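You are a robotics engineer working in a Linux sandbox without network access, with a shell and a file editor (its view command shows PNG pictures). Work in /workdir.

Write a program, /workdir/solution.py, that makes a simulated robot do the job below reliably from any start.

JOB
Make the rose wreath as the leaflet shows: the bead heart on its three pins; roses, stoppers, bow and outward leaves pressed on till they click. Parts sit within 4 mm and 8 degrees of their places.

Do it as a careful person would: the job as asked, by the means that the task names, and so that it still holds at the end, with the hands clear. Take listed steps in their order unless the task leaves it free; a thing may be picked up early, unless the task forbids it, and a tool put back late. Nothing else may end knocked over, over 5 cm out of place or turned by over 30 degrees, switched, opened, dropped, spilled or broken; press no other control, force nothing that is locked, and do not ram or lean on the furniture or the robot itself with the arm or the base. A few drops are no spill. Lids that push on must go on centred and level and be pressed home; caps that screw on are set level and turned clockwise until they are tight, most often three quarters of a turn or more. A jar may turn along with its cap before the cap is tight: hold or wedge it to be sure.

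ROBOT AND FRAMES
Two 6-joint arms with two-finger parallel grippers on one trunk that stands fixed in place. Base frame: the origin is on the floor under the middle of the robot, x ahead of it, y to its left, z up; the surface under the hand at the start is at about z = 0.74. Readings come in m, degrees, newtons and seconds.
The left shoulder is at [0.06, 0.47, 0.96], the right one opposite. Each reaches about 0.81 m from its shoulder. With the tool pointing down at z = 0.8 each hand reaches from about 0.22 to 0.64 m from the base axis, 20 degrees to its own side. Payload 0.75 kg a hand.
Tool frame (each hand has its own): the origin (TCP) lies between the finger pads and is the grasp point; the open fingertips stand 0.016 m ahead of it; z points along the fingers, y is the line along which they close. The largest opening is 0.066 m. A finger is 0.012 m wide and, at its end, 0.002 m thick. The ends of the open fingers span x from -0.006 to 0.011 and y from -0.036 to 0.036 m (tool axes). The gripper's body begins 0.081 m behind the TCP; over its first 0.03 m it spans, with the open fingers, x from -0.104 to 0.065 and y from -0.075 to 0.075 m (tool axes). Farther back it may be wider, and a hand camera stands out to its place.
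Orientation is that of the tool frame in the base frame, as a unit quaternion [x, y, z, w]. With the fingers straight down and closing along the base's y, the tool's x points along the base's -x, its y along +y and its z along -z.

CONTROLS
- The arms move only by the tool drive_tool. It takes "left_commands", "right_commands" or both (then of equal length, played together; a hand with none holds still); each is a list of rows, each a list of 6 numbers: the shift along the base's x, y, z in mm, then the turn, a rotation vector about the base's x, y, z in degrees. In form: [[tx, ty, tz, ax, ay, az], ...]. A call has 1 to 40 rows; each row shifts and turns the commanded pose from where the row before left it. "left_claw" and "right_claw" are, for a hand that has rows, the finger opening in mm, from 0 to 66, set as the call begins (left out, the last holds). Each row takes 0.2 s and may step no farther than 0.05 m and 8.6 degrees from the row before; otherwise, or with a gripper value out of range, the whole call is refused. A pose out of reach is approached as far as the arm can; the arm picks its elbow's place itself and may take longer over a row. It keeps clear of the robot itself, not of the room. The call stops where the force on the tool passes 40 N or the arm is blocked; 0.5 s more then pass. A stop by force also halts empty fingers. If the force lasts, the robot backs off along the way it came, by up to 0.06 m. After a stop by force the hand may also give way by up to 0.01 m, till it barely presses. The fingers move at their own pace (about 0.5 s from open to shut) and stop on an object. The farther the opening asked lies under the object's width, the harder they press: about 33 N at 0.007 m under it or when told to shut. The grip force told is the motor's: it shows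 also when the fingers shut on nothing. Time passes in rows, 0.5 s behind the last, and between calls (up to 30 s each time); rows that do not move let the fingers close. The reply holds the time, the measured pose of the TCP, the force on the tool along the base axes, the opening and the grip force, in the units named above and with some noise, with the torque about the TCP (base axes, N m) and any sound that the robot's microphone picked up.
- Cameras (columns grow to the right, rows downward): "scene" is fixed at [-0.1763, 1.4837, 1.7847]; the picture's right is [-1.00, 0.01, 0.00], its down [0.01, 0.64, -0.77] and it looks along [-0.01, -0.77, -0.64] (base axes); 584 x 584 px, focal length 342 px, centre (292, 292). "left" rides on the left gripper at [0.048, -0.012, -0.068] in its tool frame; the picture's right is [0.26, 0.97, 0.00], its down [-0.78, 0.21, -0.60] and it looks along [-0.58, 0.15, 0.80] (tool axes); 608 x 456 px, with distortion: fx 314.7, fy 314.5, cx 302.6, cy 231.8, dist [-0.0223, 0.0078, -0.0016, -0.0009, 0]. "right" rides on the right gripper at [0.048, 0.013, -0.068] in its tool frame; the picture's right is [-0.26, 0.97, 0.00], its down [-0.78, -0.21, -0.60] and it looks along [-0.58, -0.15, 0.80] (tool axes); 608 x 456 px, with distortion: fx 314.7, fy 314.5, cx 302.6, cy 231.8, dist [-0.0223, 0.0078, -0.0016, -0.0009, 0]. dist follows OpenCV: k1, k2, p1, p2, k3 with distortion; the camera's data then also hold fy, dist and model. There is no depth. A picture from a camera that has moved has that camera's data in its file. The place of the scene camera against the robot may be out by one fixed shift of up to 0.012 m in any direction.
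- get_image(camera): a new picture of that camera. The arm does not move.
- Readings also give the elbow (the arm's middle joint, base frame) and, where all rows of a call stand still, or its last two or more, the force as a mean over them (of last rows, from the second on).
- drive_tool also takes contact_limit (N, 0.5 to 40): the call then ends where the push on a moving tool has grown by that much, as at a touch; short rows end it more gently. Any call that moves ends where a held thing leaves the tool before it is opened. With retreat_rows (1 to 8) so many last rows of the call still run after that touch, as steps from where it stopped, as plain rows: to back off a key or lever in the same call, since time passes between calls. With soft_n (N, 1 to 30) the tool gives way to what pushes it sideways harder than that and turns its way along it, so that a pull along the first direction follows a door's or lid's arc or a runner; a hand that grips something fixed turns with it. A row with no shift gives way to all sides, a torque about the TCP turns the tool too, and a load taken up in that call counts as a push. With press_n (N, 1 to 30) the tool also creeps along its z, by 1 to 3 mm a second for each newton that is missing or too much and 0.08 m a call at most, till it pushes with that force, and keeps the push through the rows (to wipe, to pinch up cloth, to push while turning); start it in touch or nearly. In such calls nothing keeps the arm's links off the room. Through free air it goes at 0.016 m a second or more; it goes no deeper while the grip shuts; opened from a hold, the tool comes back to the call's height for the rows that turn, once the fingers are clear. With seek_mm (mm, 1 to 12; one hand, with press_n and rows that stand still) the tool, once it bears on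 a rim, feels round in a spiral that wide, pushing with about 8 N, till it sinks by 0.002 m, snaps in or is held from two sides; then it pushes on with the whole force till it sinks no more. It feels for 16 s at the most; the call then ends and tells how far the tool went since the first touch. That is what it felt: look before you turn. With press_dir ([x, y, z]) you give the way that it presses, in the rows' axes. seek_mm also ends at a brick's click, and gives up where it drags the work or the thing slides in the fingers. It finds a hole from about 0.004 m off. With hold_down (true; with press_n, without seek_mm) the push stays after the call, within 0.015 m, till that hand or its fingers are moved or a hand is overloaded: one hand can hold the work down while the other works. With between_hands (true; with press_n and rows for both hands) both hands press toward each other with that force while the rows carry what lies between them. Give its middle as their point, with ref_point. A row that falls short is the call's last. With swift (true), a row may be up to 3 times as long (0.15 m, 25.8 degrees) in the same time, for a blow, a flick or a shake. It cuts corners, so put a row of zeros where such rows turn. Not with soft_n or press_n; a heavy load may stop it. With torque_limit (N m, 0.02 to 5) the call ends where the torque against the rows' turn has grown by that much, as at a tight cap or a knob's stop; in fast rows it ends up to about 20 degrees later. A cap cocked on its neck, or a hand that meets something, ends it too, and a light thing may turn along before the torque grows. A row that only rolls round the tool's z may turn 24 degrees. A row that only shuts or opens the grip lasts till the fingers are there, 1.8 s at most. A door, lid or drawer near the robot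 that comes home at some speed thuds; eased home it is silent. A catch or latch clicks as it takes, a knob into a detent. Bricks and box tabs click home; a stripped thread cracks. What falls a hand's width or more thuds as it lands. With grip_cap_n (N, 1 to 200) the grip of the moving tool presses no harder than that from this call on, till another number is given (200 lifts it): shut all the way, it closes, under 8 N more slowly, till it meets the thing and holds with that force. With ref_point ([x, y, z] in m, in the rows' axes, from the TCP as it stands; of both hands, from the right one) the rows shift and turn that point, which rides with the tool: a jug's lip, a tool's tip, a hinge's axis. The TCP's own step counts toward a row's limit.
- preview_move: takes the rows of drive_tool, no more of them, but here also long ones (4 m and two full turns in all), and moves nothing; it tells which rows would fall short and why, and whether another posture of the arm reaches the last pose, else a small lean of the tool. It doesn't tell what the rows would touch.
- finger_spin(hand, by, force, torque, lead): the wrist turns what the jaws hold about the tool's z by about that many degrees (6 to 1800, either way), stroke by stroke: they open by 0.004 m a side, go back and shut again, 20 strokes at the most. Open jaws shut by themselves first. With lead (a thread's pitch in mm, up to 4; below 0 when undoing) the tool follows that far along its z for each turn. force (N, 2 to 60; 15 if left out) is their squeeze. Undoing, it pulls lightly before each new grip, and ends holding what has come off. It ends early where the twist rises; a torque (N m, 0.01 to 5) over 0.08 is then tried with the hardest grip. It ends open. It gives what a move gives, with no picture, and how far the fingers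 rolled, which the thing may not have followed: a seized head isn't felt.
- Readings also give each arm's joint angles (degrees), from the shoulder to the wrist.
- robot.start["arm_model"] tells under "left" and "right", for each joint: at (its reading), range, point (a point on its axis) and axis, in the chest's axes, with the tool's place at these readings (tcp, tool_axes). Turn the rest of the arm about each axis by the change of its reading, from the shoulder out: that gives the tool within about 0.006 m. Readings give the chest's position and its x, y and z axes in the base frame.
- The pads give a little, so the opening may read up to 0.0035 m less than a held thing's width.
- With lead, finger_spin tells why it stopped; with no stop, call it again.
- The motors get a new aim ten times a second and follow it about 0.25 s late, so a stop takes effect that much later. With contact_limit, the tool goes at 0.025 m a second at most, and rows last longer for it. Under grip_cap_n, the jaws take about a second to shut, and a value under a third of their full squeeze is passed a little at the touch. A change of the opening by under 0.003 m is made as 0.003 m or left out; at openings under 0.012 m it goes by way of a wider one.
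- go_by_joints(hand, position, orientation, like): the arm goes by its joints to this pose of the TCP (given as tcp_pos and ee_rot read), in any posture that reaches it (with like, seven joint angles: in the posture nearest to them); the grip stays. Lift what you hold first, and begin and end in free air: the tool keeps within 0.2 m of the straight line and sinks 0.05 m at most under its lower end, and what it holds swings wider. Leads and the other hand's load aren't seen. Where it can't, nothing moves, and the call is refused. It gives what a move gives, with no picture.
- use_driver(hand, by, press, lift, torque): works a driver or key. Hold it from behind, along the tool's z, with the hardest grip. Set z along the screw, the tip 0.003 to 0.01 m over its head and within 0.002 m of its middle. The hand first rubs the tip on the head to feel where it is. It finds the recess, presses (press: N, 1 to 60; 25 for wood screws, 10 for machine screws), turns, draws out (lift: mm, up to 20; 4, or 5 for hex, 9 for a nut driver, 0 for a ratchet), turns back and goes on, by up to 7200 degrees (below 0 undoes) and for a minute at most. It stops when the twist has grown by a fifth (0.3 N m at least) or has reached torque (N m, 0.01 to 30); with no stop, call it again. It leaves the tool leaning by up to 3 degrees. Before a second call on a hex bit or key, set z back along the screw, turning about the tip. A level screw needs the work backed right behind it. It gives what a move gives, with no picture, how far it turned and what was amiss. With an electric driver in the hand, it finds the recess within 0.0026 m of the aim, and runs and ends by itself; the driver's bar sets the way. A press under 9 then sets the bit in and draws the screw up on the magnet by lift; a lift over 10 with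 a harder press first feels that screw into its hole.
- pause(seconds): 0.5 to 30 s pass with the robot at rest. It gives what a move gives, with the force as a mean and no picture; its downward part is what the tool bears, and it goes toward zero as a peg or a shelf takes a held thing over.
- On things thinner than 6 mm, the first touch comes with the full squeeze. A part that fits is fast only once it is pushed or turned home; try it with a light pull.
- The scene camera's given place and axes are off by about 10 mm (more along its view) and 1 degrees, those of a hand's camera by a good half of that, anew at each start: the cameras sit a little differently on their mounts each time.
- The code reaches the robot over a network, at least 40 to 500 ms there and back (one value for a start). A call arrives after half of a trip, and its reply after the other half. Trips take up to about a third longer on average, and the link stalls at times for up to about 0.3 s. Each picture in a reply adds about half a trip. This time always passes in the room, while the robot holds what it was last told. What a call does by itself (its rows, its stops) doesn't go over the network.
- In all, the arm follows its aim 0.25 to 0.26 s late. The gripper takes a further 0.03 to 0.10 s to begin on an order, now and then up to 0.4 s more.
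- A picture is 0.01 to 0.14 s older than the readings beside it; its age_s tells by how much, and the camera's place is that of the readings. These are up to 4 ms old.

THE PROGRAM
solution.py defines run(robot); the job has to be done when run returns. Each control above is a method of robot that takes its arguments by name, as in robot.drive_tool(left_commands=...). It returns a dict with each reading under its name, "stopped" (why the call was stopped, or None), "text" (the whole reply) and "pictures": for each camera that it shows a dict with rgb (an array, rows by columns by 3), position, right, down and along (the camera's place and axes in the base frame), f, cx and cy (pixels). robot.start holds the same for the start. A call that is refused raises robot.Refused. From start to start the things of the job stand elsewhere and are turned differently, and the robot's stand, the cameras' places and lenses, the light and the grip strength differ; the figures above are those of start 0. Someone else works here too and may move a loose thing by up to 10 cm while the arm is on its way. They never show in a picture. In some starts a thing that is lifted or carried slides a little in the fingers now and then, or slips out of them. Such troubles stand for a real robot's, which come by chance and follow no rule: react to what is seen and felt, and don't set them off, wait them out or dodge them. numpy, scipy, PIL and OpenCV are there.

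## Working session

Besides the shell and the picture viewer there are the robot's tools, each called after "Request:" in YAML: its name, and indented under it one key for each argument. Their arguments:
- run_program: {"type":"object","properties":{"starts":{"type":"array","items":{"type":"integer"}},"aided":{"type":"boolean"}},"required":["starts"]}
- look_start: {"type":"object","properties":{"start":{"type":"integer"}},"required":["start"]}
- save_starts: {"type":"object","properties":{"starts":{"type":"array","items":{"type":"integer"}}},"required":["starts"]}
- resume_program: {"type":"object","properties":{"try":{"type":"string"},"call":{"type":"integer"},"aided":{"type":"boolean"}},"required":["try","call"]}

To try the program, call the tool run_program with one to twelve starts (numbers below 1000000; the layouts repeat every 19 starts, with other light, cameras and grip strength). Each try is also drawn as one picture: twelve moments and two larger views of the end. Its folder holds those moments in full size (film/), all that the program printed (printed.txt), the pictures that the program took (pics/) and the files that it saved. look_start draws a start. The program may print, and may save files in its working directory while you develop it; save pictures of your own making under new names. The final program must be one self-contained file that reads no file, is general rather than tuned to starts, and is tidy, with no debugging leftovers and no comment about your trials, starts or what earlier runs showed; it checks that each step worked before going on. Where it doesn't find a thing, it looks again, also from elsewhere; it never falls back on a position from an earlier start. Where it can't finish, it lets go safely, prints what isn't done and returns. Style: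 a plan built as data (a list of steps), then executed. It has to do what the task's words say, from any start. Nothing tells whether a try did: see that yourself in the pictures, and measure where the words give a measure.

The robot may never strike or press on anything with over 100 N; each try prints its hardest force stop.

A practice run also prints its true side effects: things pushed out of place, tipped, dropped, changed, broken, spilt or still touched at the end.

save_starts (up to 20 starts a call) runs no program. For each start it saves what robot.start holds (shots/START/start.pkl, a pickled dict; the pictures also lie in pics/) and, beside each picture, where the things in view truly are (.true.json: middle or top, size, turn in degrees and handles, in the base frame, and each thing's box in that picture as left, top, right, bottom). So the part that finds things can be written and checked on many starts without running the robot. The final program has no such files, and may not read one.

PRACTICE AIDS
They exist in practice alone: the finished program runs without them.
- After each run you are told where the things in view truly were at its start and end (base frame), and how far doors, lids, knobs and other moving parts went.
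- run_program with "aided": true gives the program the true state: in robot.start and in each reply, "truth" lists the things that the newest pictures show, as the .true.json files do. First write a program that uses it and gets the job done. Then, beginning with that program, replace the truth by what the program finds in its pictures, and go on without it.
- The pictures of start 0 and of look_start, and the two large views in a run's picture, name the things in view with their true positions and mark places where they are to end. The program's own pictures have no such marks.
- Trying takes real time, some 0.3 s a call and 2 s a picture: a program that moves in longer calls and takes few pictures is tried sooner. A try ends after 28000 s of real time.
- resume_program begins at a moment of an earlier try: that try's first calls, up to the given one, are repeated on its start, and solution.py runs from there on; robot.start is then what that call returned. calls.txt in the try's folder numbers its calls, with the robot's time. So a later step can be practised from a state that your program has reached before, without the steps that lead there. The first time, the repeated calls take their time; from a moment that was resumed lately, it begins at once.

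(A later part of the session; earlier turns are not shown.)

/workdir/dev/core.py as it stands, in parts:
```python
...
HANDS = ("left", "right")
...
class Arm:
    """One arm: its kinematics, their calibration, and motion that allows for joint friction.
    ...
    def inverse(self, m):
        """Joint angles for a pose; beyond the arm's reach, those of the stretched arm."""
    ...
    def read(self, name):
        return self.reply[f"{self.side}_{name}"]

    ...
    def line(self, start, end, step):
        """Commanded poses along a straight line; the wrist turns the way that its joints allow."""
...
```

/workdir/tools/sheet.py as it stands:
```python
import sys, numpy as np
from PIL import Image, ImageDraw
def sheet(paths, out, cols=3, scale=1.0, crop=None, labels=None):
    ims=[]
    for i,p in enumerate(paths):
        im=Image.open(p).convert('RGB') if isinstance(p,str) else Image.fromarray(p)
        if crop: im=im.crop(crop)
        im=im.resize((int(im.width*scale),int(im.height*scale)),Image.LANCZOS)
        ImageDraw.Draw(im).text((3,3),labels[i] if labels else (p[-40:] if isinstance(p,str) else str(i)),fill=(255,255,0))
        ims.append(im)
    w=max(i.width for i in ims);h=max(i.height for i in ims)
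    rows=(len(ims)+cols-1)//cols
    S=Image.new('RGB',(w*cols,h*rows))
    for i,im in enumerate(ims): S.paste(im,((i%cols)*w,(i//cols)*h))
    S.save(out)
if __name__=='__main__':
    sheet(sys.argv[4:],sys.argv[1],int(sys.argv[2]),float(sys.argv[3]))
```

View /workdir/start0/pics/000_left.png

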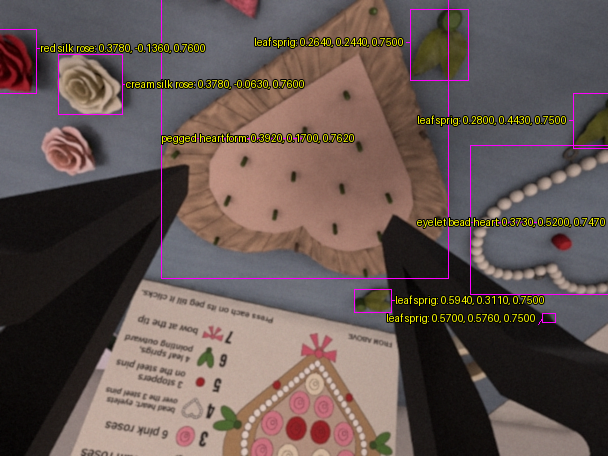

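```bash
cd /workdir && cat > dev/lg.py <<'EOF'
import sys,pickle,glob,os
sys.path.insert(0,'/workdir/dev');sys.path.insert(0,'/workdir/tools')
from core import *
from sheet import sheet
np.set_printoptions(precision=4,suppress=True,linewidth=200)
class Fake:
    def __init__(s,start): s.start=start
def load(run):
    log=pickle.load(open(glob.glob(f'/workdir/runs/{run}*/log.pkl')[0] if not os.path.exists(f'/workdir/runs/{run}/log.pkl') else f'/workdir/runs/{run}/log.pkl','rb'))
    r=Fake(log[0][2]);arms={h:Arm(r,h) for h in HANDS}
    return log,arms
def pic(reply):
    c,p=next(iter(reply['pictures'].items()));p=dict(p)
    if p['rgb'].ndim<3: p['rgb']=cv2.imdecode(p['rgb'],1)
    return c,p
def gam(rgb,g=0.7):
    x=rgb.astype(np.float32);x=x/np.percentile(x,99.5)
    return (255*np.clip(x,0,1)**g).astype(np.uint8)
EOF
cat > dev/an5.py <<'EOF'
from lg import *
for run in ['006_start2','006_start5']:
    log,arms=load(run)
    last=None;rows=[]
    for i,(n,kw,r) in enumerate(log):
        if n in('drive_tool','pause','go_by_joints'): last=(n,kw,r)
        if n=='note' and kw['tag']=='aim':
            a=arms[kw['side']];a.reply=last[2]
            k=last[1].get(a.side+'_commands',[])
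            rest=sum(1 for x in k if not any(x))
            rows.append((a.side,last[0],rest,a.inverse(kw['aim']),a.joints,a.read('ft_force'),a.reply['clock']))
    print(run)
    prev={}
    for s,n,rest,c,q,f,t in rows[-84:-42]:
        if s in prev:
            pc,pq=prev[s]
            print(s[0],n[:5],rest,'cmd-qprev',np.degrees(c-pq).round(2),'err',np.degrees(c-q).round(2),np.round(f,1))
        prev[s]=(c,q)
EOF
cd dev && python3 an5.py
```

```text
006_start2
l pause 0 cmd-qprev [ 0.11 -0.5  -0.22 -0.14 -0.14 -0.18] err [ 0.11 -0.49 -0.29 -0.16 -0.08 -0.07] [ 0.7 -0.4  1.5]
l drive 4 cmd-qprev [ 0.13 -3.09 -1.24  2.35  0.17  0.25] err [ 0.13 -1.68 -1.35  0.05  0.51 -0.01] [-0.1 -1.  -2.6]
l drive 2 cmd-qprev [-1.38 -1.58 -2.98 -2.17 -0.08 -0.89] err [-0.57 -1.58 -1.16  0.46  0.16 -0.47] [-0.1  0.9 -0.7]
l drive 2 cmd-qprev [1.08 0.8  0.92 1.97 2.69 2.56] err [ 0.09 -0.33 -0.26  0.24  0.26  0.35] [ 1.1 -0.5  1.5]
l drive 4 cmd-qprev [-1.11 -0.49 -0.5  -1.28  0.78 -0.52] err [-0.39 -0.61 -0.56 -0.05  0.25  0.04] [0.3 1.1 0.9]
l pause 0 cmd-qprev [-0.39 -0.61 -0.56 -0.05  0.25  0.04] err [-0.37 -0.62 -0.56 -0.06  0.26  0.06] [-0.7  1.   0.1]
l drive 4 cmd-qprev [ 0.96 -3.13 -1.68  0.01 -0.7  -1.42] err [ 0.13 -1.89 -1.    0.12  0.08 -0.38] [-0.3 -0.9 -1.6]
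l drive 4 cmd-qprev [ 0.34  0.1  -0.21 -0.2   0.27 -0.66] err [ 0.18 -0.64 -0.29  0.12  0.2  -0.37] [ 0.2 -0.5  1.4]
l drive 1 cmd-qprev [-1.76  0.3   0.17 -0.36 -1.43  1.65] err [-0.4  -0.69  0.08 -0.17 -0.42  0.3 ] [ 0.3 -0.7  1.2]
l drive 1 cmd-qprev [ 1.62 -0.91 -1.74  2.36  1.85  0.28] err [-0.1  -0.96 -1.37  0.49  0.48 -0.39] [-2.4  0.7 -1.7]
l pause 0 cmd-qprev [-0.1  -0.96 -1.37  0.49  0.48 -0.39] err [-0.1  -0.94 -1.38  0.42  0.58 -0.34] [-1.1  0.9 -0.4]
l drive 1 cmd-qprev [ 0.25 -0.72  1.12 -0.25  0.68 -2.76] err [ 0.16 -0.72 -0.29  0.21  0.17 -0.7 ] [ 0.5 -0.8  0.3]
l drive 4 cmd-qprev [ 0.36 -0.86 -2.78 -0.71  0.09  2.38] err [ 0.32 -0.93 -0.9  -0.03  0.05  0.18] [-2.1  1.5  0.4]
l drive 4 cmd-qprev [-1.49 -3.55  1.12  0.91 -2.53 -1.64] err [-0.34 -2.02 -0.1   0.27 -0.05 -0.42] [ 4.5 -2.8 -1.1]
l drive 1 cmd-qprev [-0.37  0.63 -1.59  0.68  2.04  1.45] err [-0.22 -0.52 -1.17 -0.13  0.33  0.51] [-1.8  2.6  0.2]
l pause 0 cmd-qprev [-0.22 -0.52 -1.17 -0.13  0.33  0.51] err [-0.23 -0.46 -1.26 -0.04  0.52  0.44] [-2.3  2.2  0.6]
l drive 4 cmd-qprev [ 0.75 -1.39 -1.55 -1.85 -1.36 -2.47] err [ 0.52 -1.42 -1.47 -0.33  0.18  0.18] [ 0.2 -0.1 -0.8]
l drive 1 cmd-qprev [-1.44 -0.76 -2.34 -0.05  0.19  0.46] err [-0.39 -0.82 -1.12  0.21  0.14 -0.06] [-2.7  2.4 -0.2]
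l drive 4 cmd-qprev [ 1.33 -0.56 -0.41  2.37  0.84  0.23] err [ 0.15 -0.63 -0.39  0.05  0.32  0.26] [ 0.2 -1.5  1.1]
l drive 2 cmd-qprev [ 16.39 -33.51  43.98  -1.37 -11.32   1.  ] err [-0.19 -0.67 -0.7  -0.31  0.24 -0.02] [ 2.  -1.7 -0.2]
l drive 2 cmd-qprev [-1.4  -2.2  -1.16  1.12  0.62 -0.81] err [-0.52 -0.68 -1.25 -0.18  0.7   0.22] [ 1.1 -0.2 -1.6]
l pause 0 cmd-qprev [-0.52 -0.68 -1.25 -0.18  0.7   0.22] err [-0.49 -0.67 -1.23 -0.19  0.67  0.25] [ 2.   0.5 -1.8]
l drive 4 cmd-qprev [ 0.02  0.21 -2.19 -3.06  1.26  1.79] err [ 0.05 -0.15 -1.32 -0.08  0.35  0.03] [-2.3  0.3  0.1]
l drive 2 cmd-qprev [ 2.19  1.86  1.27 -0.18 -2.12 -1.99] err [-0.17 -0.12 -0.58  0.5   0.45 -1.08] [ 0.7 -1.2  2.3]
l drive 4 cmd-qprev [-0.38 -0.96 -2.57  3.53  0.92 -0.86] err [-0.42 -1.02 -0.98  0.48  0.14 -0.54] [-0.3 -1.3 -1.3]
l drive 2 cmd-qprev [-1.23 -3.12  0.88 -0.7   2.47  2.09] err [-0.56 -1.17 -0.32  0.31  0.4  -0.31] [ 2.1 -1.6 -1.5]
l pause 0 cmd-qprev [-0.56 -1.17 -0.32  0.31  0.4  -0.31] err [-0.53 -1.15 -0.36  0.3   0.42 -0.27] [ 1.4 -0.7 -1.1]
l drive 4 cmd-qprev [-0.4   1.48 -2.48  1.54 -1.28 -2.79] err [-0.36 -0.54 -1.21  0.17  0.64 -0.1 ] [-1.9  0.9  1.2]
l drive 2 cmd-qprev [-0.53 -0.34 -0.55 -2.19  2.46 -0.06] err [-0.44 -0.4  -0.57 -0.12  0.71 -0.09] [1.3 0.5 0.7]
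l drive 1 cmd-qprev [-0.42 -2.03  1.28  1.82  0.22  0.32] err [-0.36 -1.3  -0.39  0.86  0.51 -0.71] [ 2.9 -2.7 -1.4]
l drive 4 cmd-qprev [-1.65  0.05 -3.15 -0.68 -1.49  0.36] err [-0.24 -0.19 -1.13 -0.11  0.21  0.24] [-2.   1.1  1.4]
l pause 0 cmd-qprev [-0.24 -0.19 -1.13 -0.11  0.21  0.24] err [-0.22 -0.22 -1.08 -0.12  0.18  0.27] [-2.3  1.3  0.2]
l drive 1 cmd-qprev [ 2.23  0.16 -0.67  1.66  2.32  0.87] err [ 0.52 -0.35 -0.66 -0.31  0.55  0.8 ] [-0.4 -0.6  0.6]
l drive 1 cmd-qprev [-1.83 -0.97  1.86 -2.98  0.4   0.49] err [ 0.12 -1.06 -0.34 -0.88  0.45  1.06] [ 1.6 -0.1 -0.3]
l drive 4 cmd-qprev [ 2.26 -1.06 -3.27  1.03  0.29 -0.63] err [ 0.07 -1.02 -1.29  0.13  0.58 -0.25] [-0.2  0.5 -2.1]
l drive 1 cmd-qprev [-1.57 -0.47  1.46 -0.95  1.02 -0.77] err [-0.66 -0.42 -0.42 -0.01  0.65 -0.34] [1.5 0.8 1. ]
l pause 0 cmd-qprev [-0.66 -0.42 -0.42 -0.01  0.65 -0.34] err [-0.62 -0.41 -0.49 -0.03  0.71 -0.28] [0.5 0.4 1. ]
l drive 4 cmd-qprev [ 1.24 -2.64 -0.61 -1.04 -1.43 -0.34] err [ 0.12 -1.21 -0.67  0.02  0.1  -0.05] [ 1.1 -1.3 -1. ]
l drive 2 cmd-qprev [-2.49  0.16 -1.14  1.11  0.1   2.23] err [-0.3  -0.46 -1.04 -0.15  0.45  0.5 ] [-1.8  1.6  0.6]
l drive 4 cmd-qprev [-0.45 -2.25 -0.38  1.3   1.01 -1.59] err [-0.39 -1.32 -0.37  0.39  0.4  -0.91] [ 2.3 -0.8 -2. ]
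l drive 2 cmd-qprev [  0.96  -5.64 -28.86  -0.58  48.47  -6.26] err [ 0.2   0.08 -1.67 -0.17  0.41 -0.05] [-1.8 -0.1 -1.7]
006_start5
l pause 0 cmd-qprev [-0.21 -0.14 -0.85 -0.27  0.54 -0.4 ] err [-0.17 -0.21 -0.77 -0.38  0.38 -0.3 ] [ 0.5 -0.8  2.8]
l drive 4 cmd-qprev [-0.15 -2.82 -1.72  2.13  0.63  0.02] err [-0.12 -1.48 -1.74 -0.38  0.82  0.12] [-0.3 -0.6 -1.6]
l drive 2 cmd-qprev [-1.64 -1.37 -3.37 -2.6   0.22 -0.76] err [-0.55 -1.3  -1.65 -0.42  0.48 -0.43] [ 0.9 -0.8 -2.8]
l drive 2 cmd-qprev [1.1  1.08 0.43 1.08 3.   2.6 ] err [-0.55 -0.22 -0.65 -0.05  0.6  -0.28] [ 0.7 -1.4  1.4]
l drive 4 cmd-qprev [-1.74 -0.38 -0.89 -1.56  1.12 -1.14] err [-0.93 -0.37 -0.92 -0.27  0.64 -1.06] [0.1 0.7 1.7]
l pause 0 cmd-qprev [-0.93 -0.37 -0.92 -0.27  0.64 -1.06] err [-0.92 -0.37 -0.95 -0.28  0.67 -1.04] [0.4 0.4 0.9]
l drive 4 cmd-qprev [ 0.41 -2.89 -2.06 -0.2  -0.29 -2.53] err [-0.41 -1.63 -1.04 -0.22  0.51 -0.98] [ 0.8 -1.2 -1.9]
l drive 4 cmd-qprev [-0.2   0.37 -0.25 -0.53  0.71 -1.27] err [-0.25 -0.27 -0.71 -0.21  0.68 -0.85] [ 0.3 -0.9  1.2]
l drive 1 cmd-qprev [-2.19  0.68 -0.25 -0.7  -0.95  1.18] err [-0.8  -0.4  -0.61 -0.12  0.54 -0.3 ] [ 0.7 -0.2  1.5]
l drive 1 cmd-qprev [ 1.21 -0.62 -2.43  2.41  2.81 -0.32] err [-0.49 -0.66 -1.39  0.1   0.73 -0.83] [-2.7  2.  -0.3]
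l pause 0 cmd-qprev [-0.49 -0.66 -1.39  0.1   0.73 -0.83] err [-0.5  -0.67 -1.35  0.11  0.7  -0.86] [-2.3  1.6 -0.6]
l drive 1 cmd-qprev [-0.15 -0.45  1.16 -0.56  0.81 -3.27] err [-0.31 -0.43 -0.49  0.09  0.54 -1.46] [-0.5 -0.6  1.1]
l drive 4 cmd-qprev [-0.1  -0.57 -2.97 -0.83  0.46  1.61] err [-0.12 -0.64 -1.43 -0.79  0.46  0.04] [-3.5  1.6  0.1]
l drive 4 cmd-qprev [-1.93 -3.26  0.6   0.15 -2.12 -1.79] err [-0.8  -1.47 -0.75  0.2   0.46 -1.02] [ 2.5 -3.  -2. ]
l drive 1 cmd-qprev [-0.83  1.18 -2.23  0.61  2.55  0.85] err [-0.63 -0.3  -1.41 -0.22  0.34 -0.04] [-2.3  2.3  0.2]
l pause 0 cmd-qprev [-0.63 -0.3  -1.41 -0.22  0.34 -0.04] err [-0.68 -0.3  -1.4  -0.03  0.38 -0.37] [-2.2  2.7 -0.4]
l drive 4 cmd-qprev [ 0.3  -1.23 -1.68 -1.84 -1.5  -3.28] err [-0.05 -1.18 -1.12 -0.    0.2  -0.5 ] [-0.9  0.3 -1.6]
l drive 1 cmd-qprev [-2.01 -0.53 -1.99  0.28  0.2  -0.22] err [-0.41 -0.53 -1.35 -0.26  0.32 -0.23] [-2.7  1.9 -0.2]
l drive 4 cmd-qprev [ 1.31 -0.27 -0.64  1.9   1.03  0.07] err [-0.25 -0.48 -0.68 -0.29  0.46 -0.27] [0.1 0.1 0.7]
l drive 2 cmd-qprev [ 15.78 -33.63  43.76  -1.44 -11.1   -0.04] err [-0.16 -1.17 -0.26 -0.19  0.44 -0.24] [ 2.1 -1.5 -1.2]
l drive 2 cmd-qprev [-1.38 -2.7  -0.73  1.24  0.82 -1.04] err [-0.79 -0.77 -0.76 -0.09  0.37 -0.45] [ 1.8 -0.4 -1.7]
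l pause 0 cmd-qprev [-0.79 -0.77 -0.76 -0.09  0.37 -0.45] err [-0.8  -0.74 -0.76 -0.04  0.37 -0.65] [ 1.2 -0.1 -0.4]
l drive 4 cmd-qprev [-0.29  0.14 -1.72 -2.91  0.95  0.89] err [-0.34 -0.07 -1.03 -0.37  0.1  -0.71] [-2.6  0.4  0.9]
l drive 2 cmd-qprev [ 1.81  1.94  1.56 -0.47 -2.37 -2.73] err [-0.43  0.03 -0.28 -0.19 -0.11 -1.08] [-0.1 -0.7  1.1]
l drive 4 cmd-qprev [-0.64 -0.8  -2.26  2.84  0.36 -0.86] err [-0.72 -0.78 -1.18  0.67  0.4  -1.03] [ 0.4 -0.5 -1.9]
l drive 2 cmd-qprev [-1.54 -2.87  0.67 -0.5   2.73  1.59] err [-0.68 -0.67 -0.15 -0.66  0.1   0.25] [ 2.  -1.1 -1.4]
l pause 0 cmd-qprev [-0.68 -0.67 -0.15 -0.66  0.1   0.25] err [-0.68 -0.65 -0.2  -0.66  0.12  0.26] [ 2.8 -1.3 -1.8]
l drive 4 cmd-qprev [-0.54  1.98 -2.32  0.58 -1.58 -2.26] err [-0.71 -0.42 -0.81 -0.42  0.04 -0.51] [-1.1  1.9  1.3]
l drive 2 cmd-qprev [-0.88 -0.23 -0.14 -2.78  1.87 -0.48] err [-0.84 -0.27 -0.13 -0.23  0.22 -0.55] [0.4 0.1 0. ]
l drive 1 cmd-qprev [-0.83 -1.9   1.71  1.71 -0.27 -0.15] err [-0.78 -0.7  -0.44  0.48  0.52 -1.12] [ 2.4 -2.1 -1.3]
l drive 4 cmd-qprev [-2.08  0.65 -3.2  -1.07 -1.47 -0.05] err [-1.04 -0.09 -0.98 -0.1   0.14 -0.98] [-1.3  1.1  0.3]
l pause 0 cmd-qprev [-1.04 -0.09 -0.98 -0.1   0.14 -0.98] err [-1.02 -0.1  -0.92 -0.11  0.09 -0.95] [-2.   1.6  0.3]
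l drive 1 cmd-qprev [ 1.43  0.28 -0.51  1.67  2.22 -0.36] err [-0.47  0.03 -0.54  0.15  0.27 -0.76] [-0.9  0.5  0.8]
l drive 1 cmd-qprev [-2.82 -0.59  1.97 -2.52  0.12 -1.06] err [-0.95 -0.7   0.05 -0.6  -0.17 -0.76] [ 2.  -0.5 -0.1]
l drive 4 cmd-qprev [ 1.18 -0.71 -2.88  1.31 -0.33 -2.45] err [-0.67 -0.64 -1.01  0.42  0.2  -1.52] [ 0.1  0.1 -2.1]
l drive 1 cmd-qprev [-2.31 -0.09  1.73 -0.65  0.64 -2.04] err [-1.2  -0.07 -0.75 -0.1   0.49 -1.4 ] [1.1 0.3 0.4]
l pause 0 cmd-qprev [-1.2  -0.07 -0.75 -0.1   0.49 -1.4 ] err [-1.18 -0.06 -0.79 -0.11  0.51 -1.36] [1.1 0.2 0. ]
l drive 4 cmd-qprev [ 0.69 -2.28 -0.92 -1.12 -1.62 -1.42] err [-0.63 -0.76 -0.96  0.02  0.11 -1.11] [-0.5 -1.1 -2. ]
l drive 2 cmd-qprev [-3.24  0.62 -1.43  1.11  0.11  1.17] err [-1.39  0.08 -1.28  0.29  0.51 -0.83] [-2.1  1.1  0.8]
l drive 4 cmd-qprev [-1.53 -1.71 -0.63  1.75  1.08 -2.91] err [-1.03 -1.03 -0.62  0.39  0.7  -1.34] [ 2.4 -0.1 -2. ]
l drive 2 cmd-qprev [  0.18  -5.1  -29.24  -1.12  48.64  -6.26] err [-0.24 -0.15 -0.97 -0.27  0.27 -1.04] [-2.7  1.9 -1. ]
```

```bash
cd /workdir/dev && cat > an5.py <<'EOF'
from lg import *
import matplotlib;matplotlib.use('Agg');import matplotlib.pyplot as plt
fig,ax=plt.subplots(6,6,figsize=(20,13))
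for k,run in enumerate(['006_start2','006_start5','006_start15']):
    log,arms=load(run)
    last=None;rows={'left':[],'right':[]}
    for i,(n,kw,r) in enumerate(log):
        if n in('drive_tool','pause','go_by_joints'): last=(n,kw,r)
        if n=='note' and kw['tag']=='aim':
            a=arms[kw['side']];a.reply=last[2]
            rows[a.side].append((a.inverse(kw['aim']),a.joints))
    for s,h in enumerate(HANDS):
        c=np.degrees([r[0] for r in rows[h]]);q=np.degrees([r[1] for r in rows[h]])
        for j in range(6):
            d=np.diff(q[:,j],prepend=q[0,j]);A=ax[k*2+s,j]
            A.scatter(range(len(c)),c[:,j]-q[:,j],c=np.where(d>0.15,'r',np.where(d<-0.15,'b','gray')),s=np.where(abs(d)>3,30,8));A.grid();A.set_title(f'{run} {h} j{j}',fontsize=8)
plt.tight_layout();plt.savefig('../view/a.png',dpi=75)
EOF
python3 an5.py
```

```text
Traceback (most recent call last):
  File "/workdir/dev/an5.py", line 2, in <module>
    import matplotlib;matplotlib.use('Agg');import matplotlib.pyplot as plt
    ^^^^^^^^^^^^^^^^^
ModuleNotFoundError: No module named 'matplotlib'
```

```bash
cd /workdir/dev && cat >> lg.py <<'EOF'
from PIL import Image,ImageDraw
def plot(series,title='',size=(330,220),equal=False):
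    """series: list of (x,y,colour or list of colours,line)"""
    im=Image.new('RGB',size,'white');d=ImageDraw.Draw(im)
    X=np.concatenate([np.ravel(s[0]) for s in series]);Y=np.concatenate([np.ravel(s[1]) for s in series])
    x0,x1,y0,y1=X.min(),X.max()+1e-9,Y.min(),Y.max()+1e-9
    if equal:
        s=max((x1-x0)/(size[0]-50),(y1-y0)/(size[1]-35));x1=x0+s*(size[0]-50);y1=y0+s*(size[1]-35)
    f=lambda x,y:(40+(x-x0)/(x1-x0)*(size[0]-50),size[1]-18-(y-y0)/(y1-y0)*(size[1]-35))
    def ticks(a,b):
        st=10**np.floor(np.log10((b-a)/2.5));st*=max([k for k in(1,2,5) if (b-a)/(st*k)>=2.5]);return np.arange(np.ceil(a/st),np.floor(b/st)+1)*st
    for t in ticks(x0,x1): d.line([f(t,y0),f(t,y1)],fill=(220,220,220));d.text((f(t,y0)[0]-8,size[1]-14),f'{t:.4g}',fill='black')
    for t in ticks(y0,y1): d.line([f(x0,t),f(x1,t)],fill=(220,220,220) if abs(t)>1e-12 else (120,120,120));d.text((1,f(x0,t)[1]-5),f'{t:.4g}',fill='black')
    for s in series:
        P=[f(x,y) for x,y in zip(s[0],s[1])]
        if len(s)>3 and s[3]: d.line(P,fill=s[2])
        for i,(x,y) in enumerate(P): d.ellipse([x-1.5,y-1.5,x+1.5,y+1.5],fill=s[2] if isinstance(s[2],(str,tuple)) else s[2][i])
    d.text((45,1),title,fill='black');return np.array(im)
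def grid(ims,cols,out='/workdir/view/a.png',scale=1,labels=None): sheet(ims,out,cols,scale,labels=labels or ['']*len(ims))
EOF
cat > an5.py <<'EOF'
from lg import *
ims=[]
for k,run in enumerate(['006_start2','006_start5','006_start15']):
    log,arms=load(run)
    last=None;rows={'left':[],'right':[]}
    for i,(n,kw,r) in enumerate(log):
        if n in('drive_tool','pause','go_by_joints'): last=(n,kw,r)
        if n=='note' and kw['tag']=='aim':
            a=arms[kw['side']];a.reply=last[2]
            rows[a.side].append((a.inverse(kw['aim']),a.joints))
    for s,h in enumerate(HANDS):
        c=np.degrees([r[0] for r in rows[h]]);q=np.degrees([r[1] for r in rows[h]])
        for j in range(6):
            d=np.diff(q[:,j],prepend=q[0,j])
            ims.append(plot([(np.arange(len(c)),c[:,j]-q[:,j],['red' if x>0.15 else 'blue' if x<-0.15 else 'gray' for x in d])],f'{run} {h} j{j}',(290,180)))
grid(ims,6)
EOF
python3 an5.py
```

```text
(no output)
```

View /workdir/view/a.png

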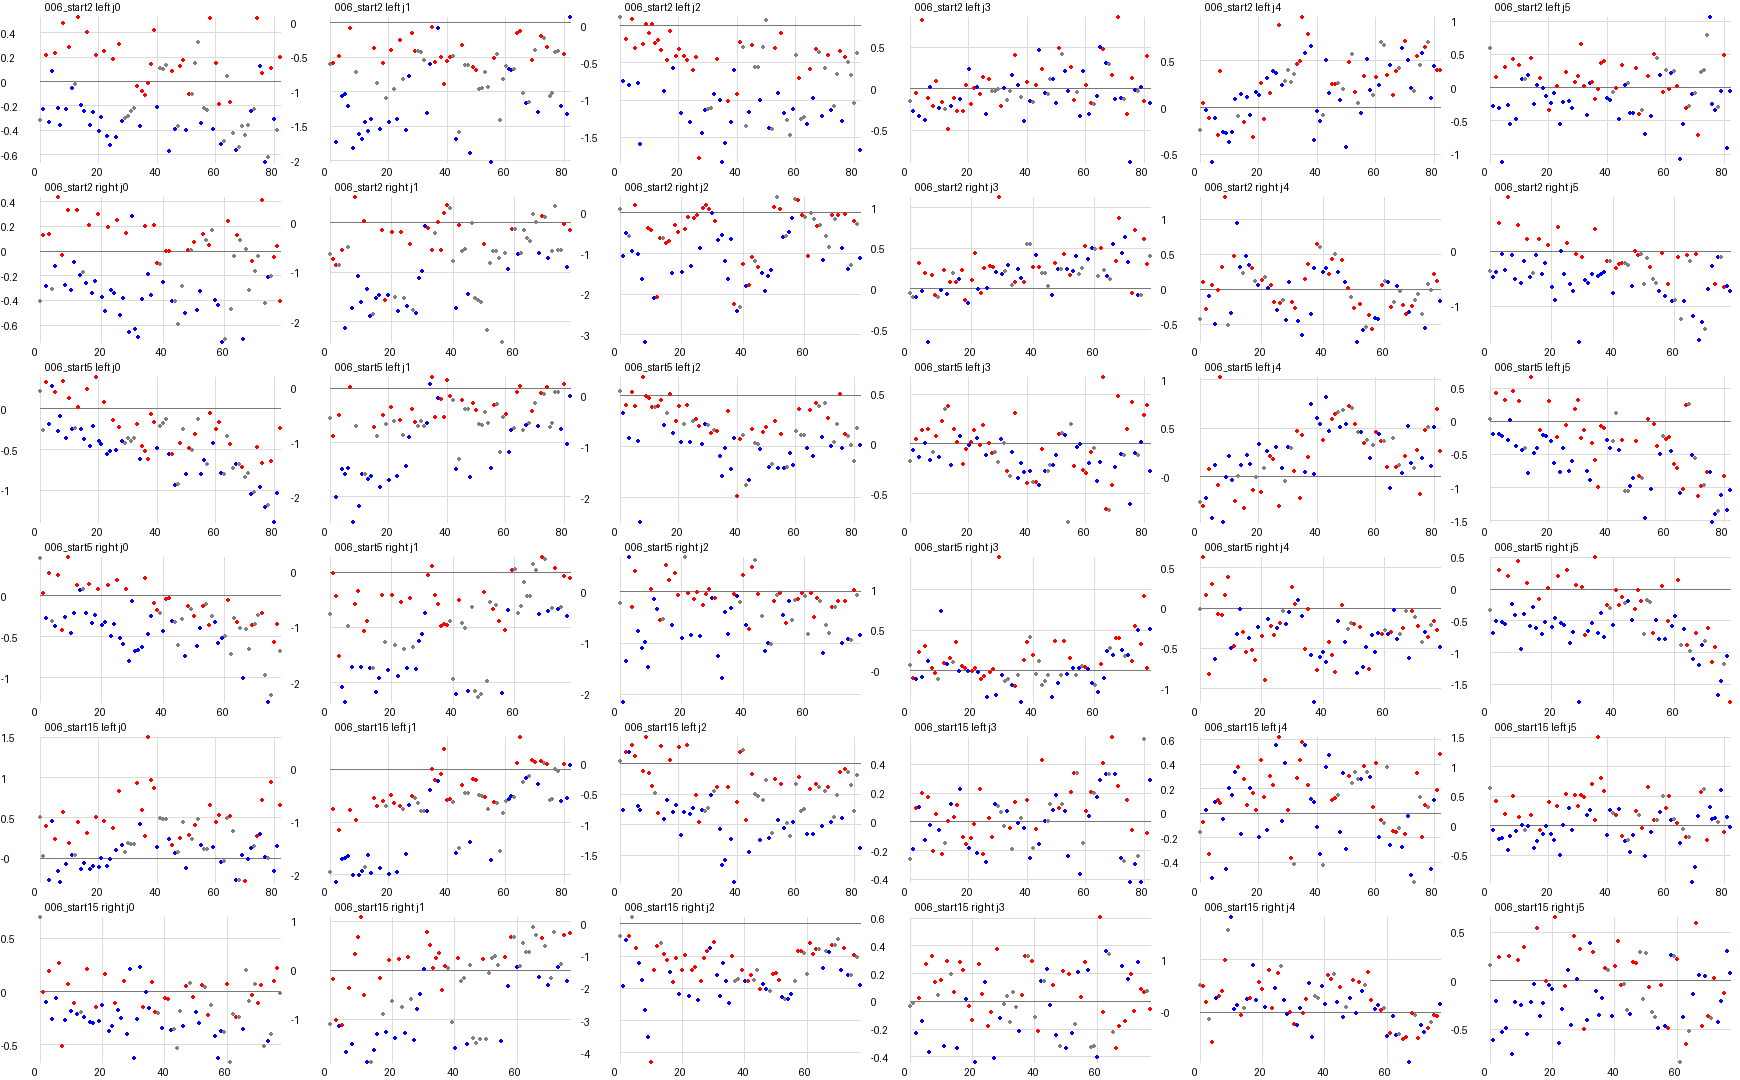

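```bash
cd /workdir/dev && cat > an6.py <<'EOF'
from lg import *
def tagged(log,tag):
    return [(log[i][1],)+pic(log[i+1][2]) for i,(n,kw,r) in enumerate(log) if n=='note' and kw['tag']==tag]
if __name__=='__main__':
    log,arms=load('006_start2')
    grid([gam(p['rgb']) for _,c,p in tagged(log,'survey')],3,'/workdir/view/a.png',0.9)
    grid([gam(p['rgb'],0.5) for _,c,p in tagged(log,'other')]+[gam(tagged(log,'finger')[9][2]['rgb'],0.5)],3,'/workdir/view/b.png',1)
EOF
python3 an6.py
```

```text
(no output)
```

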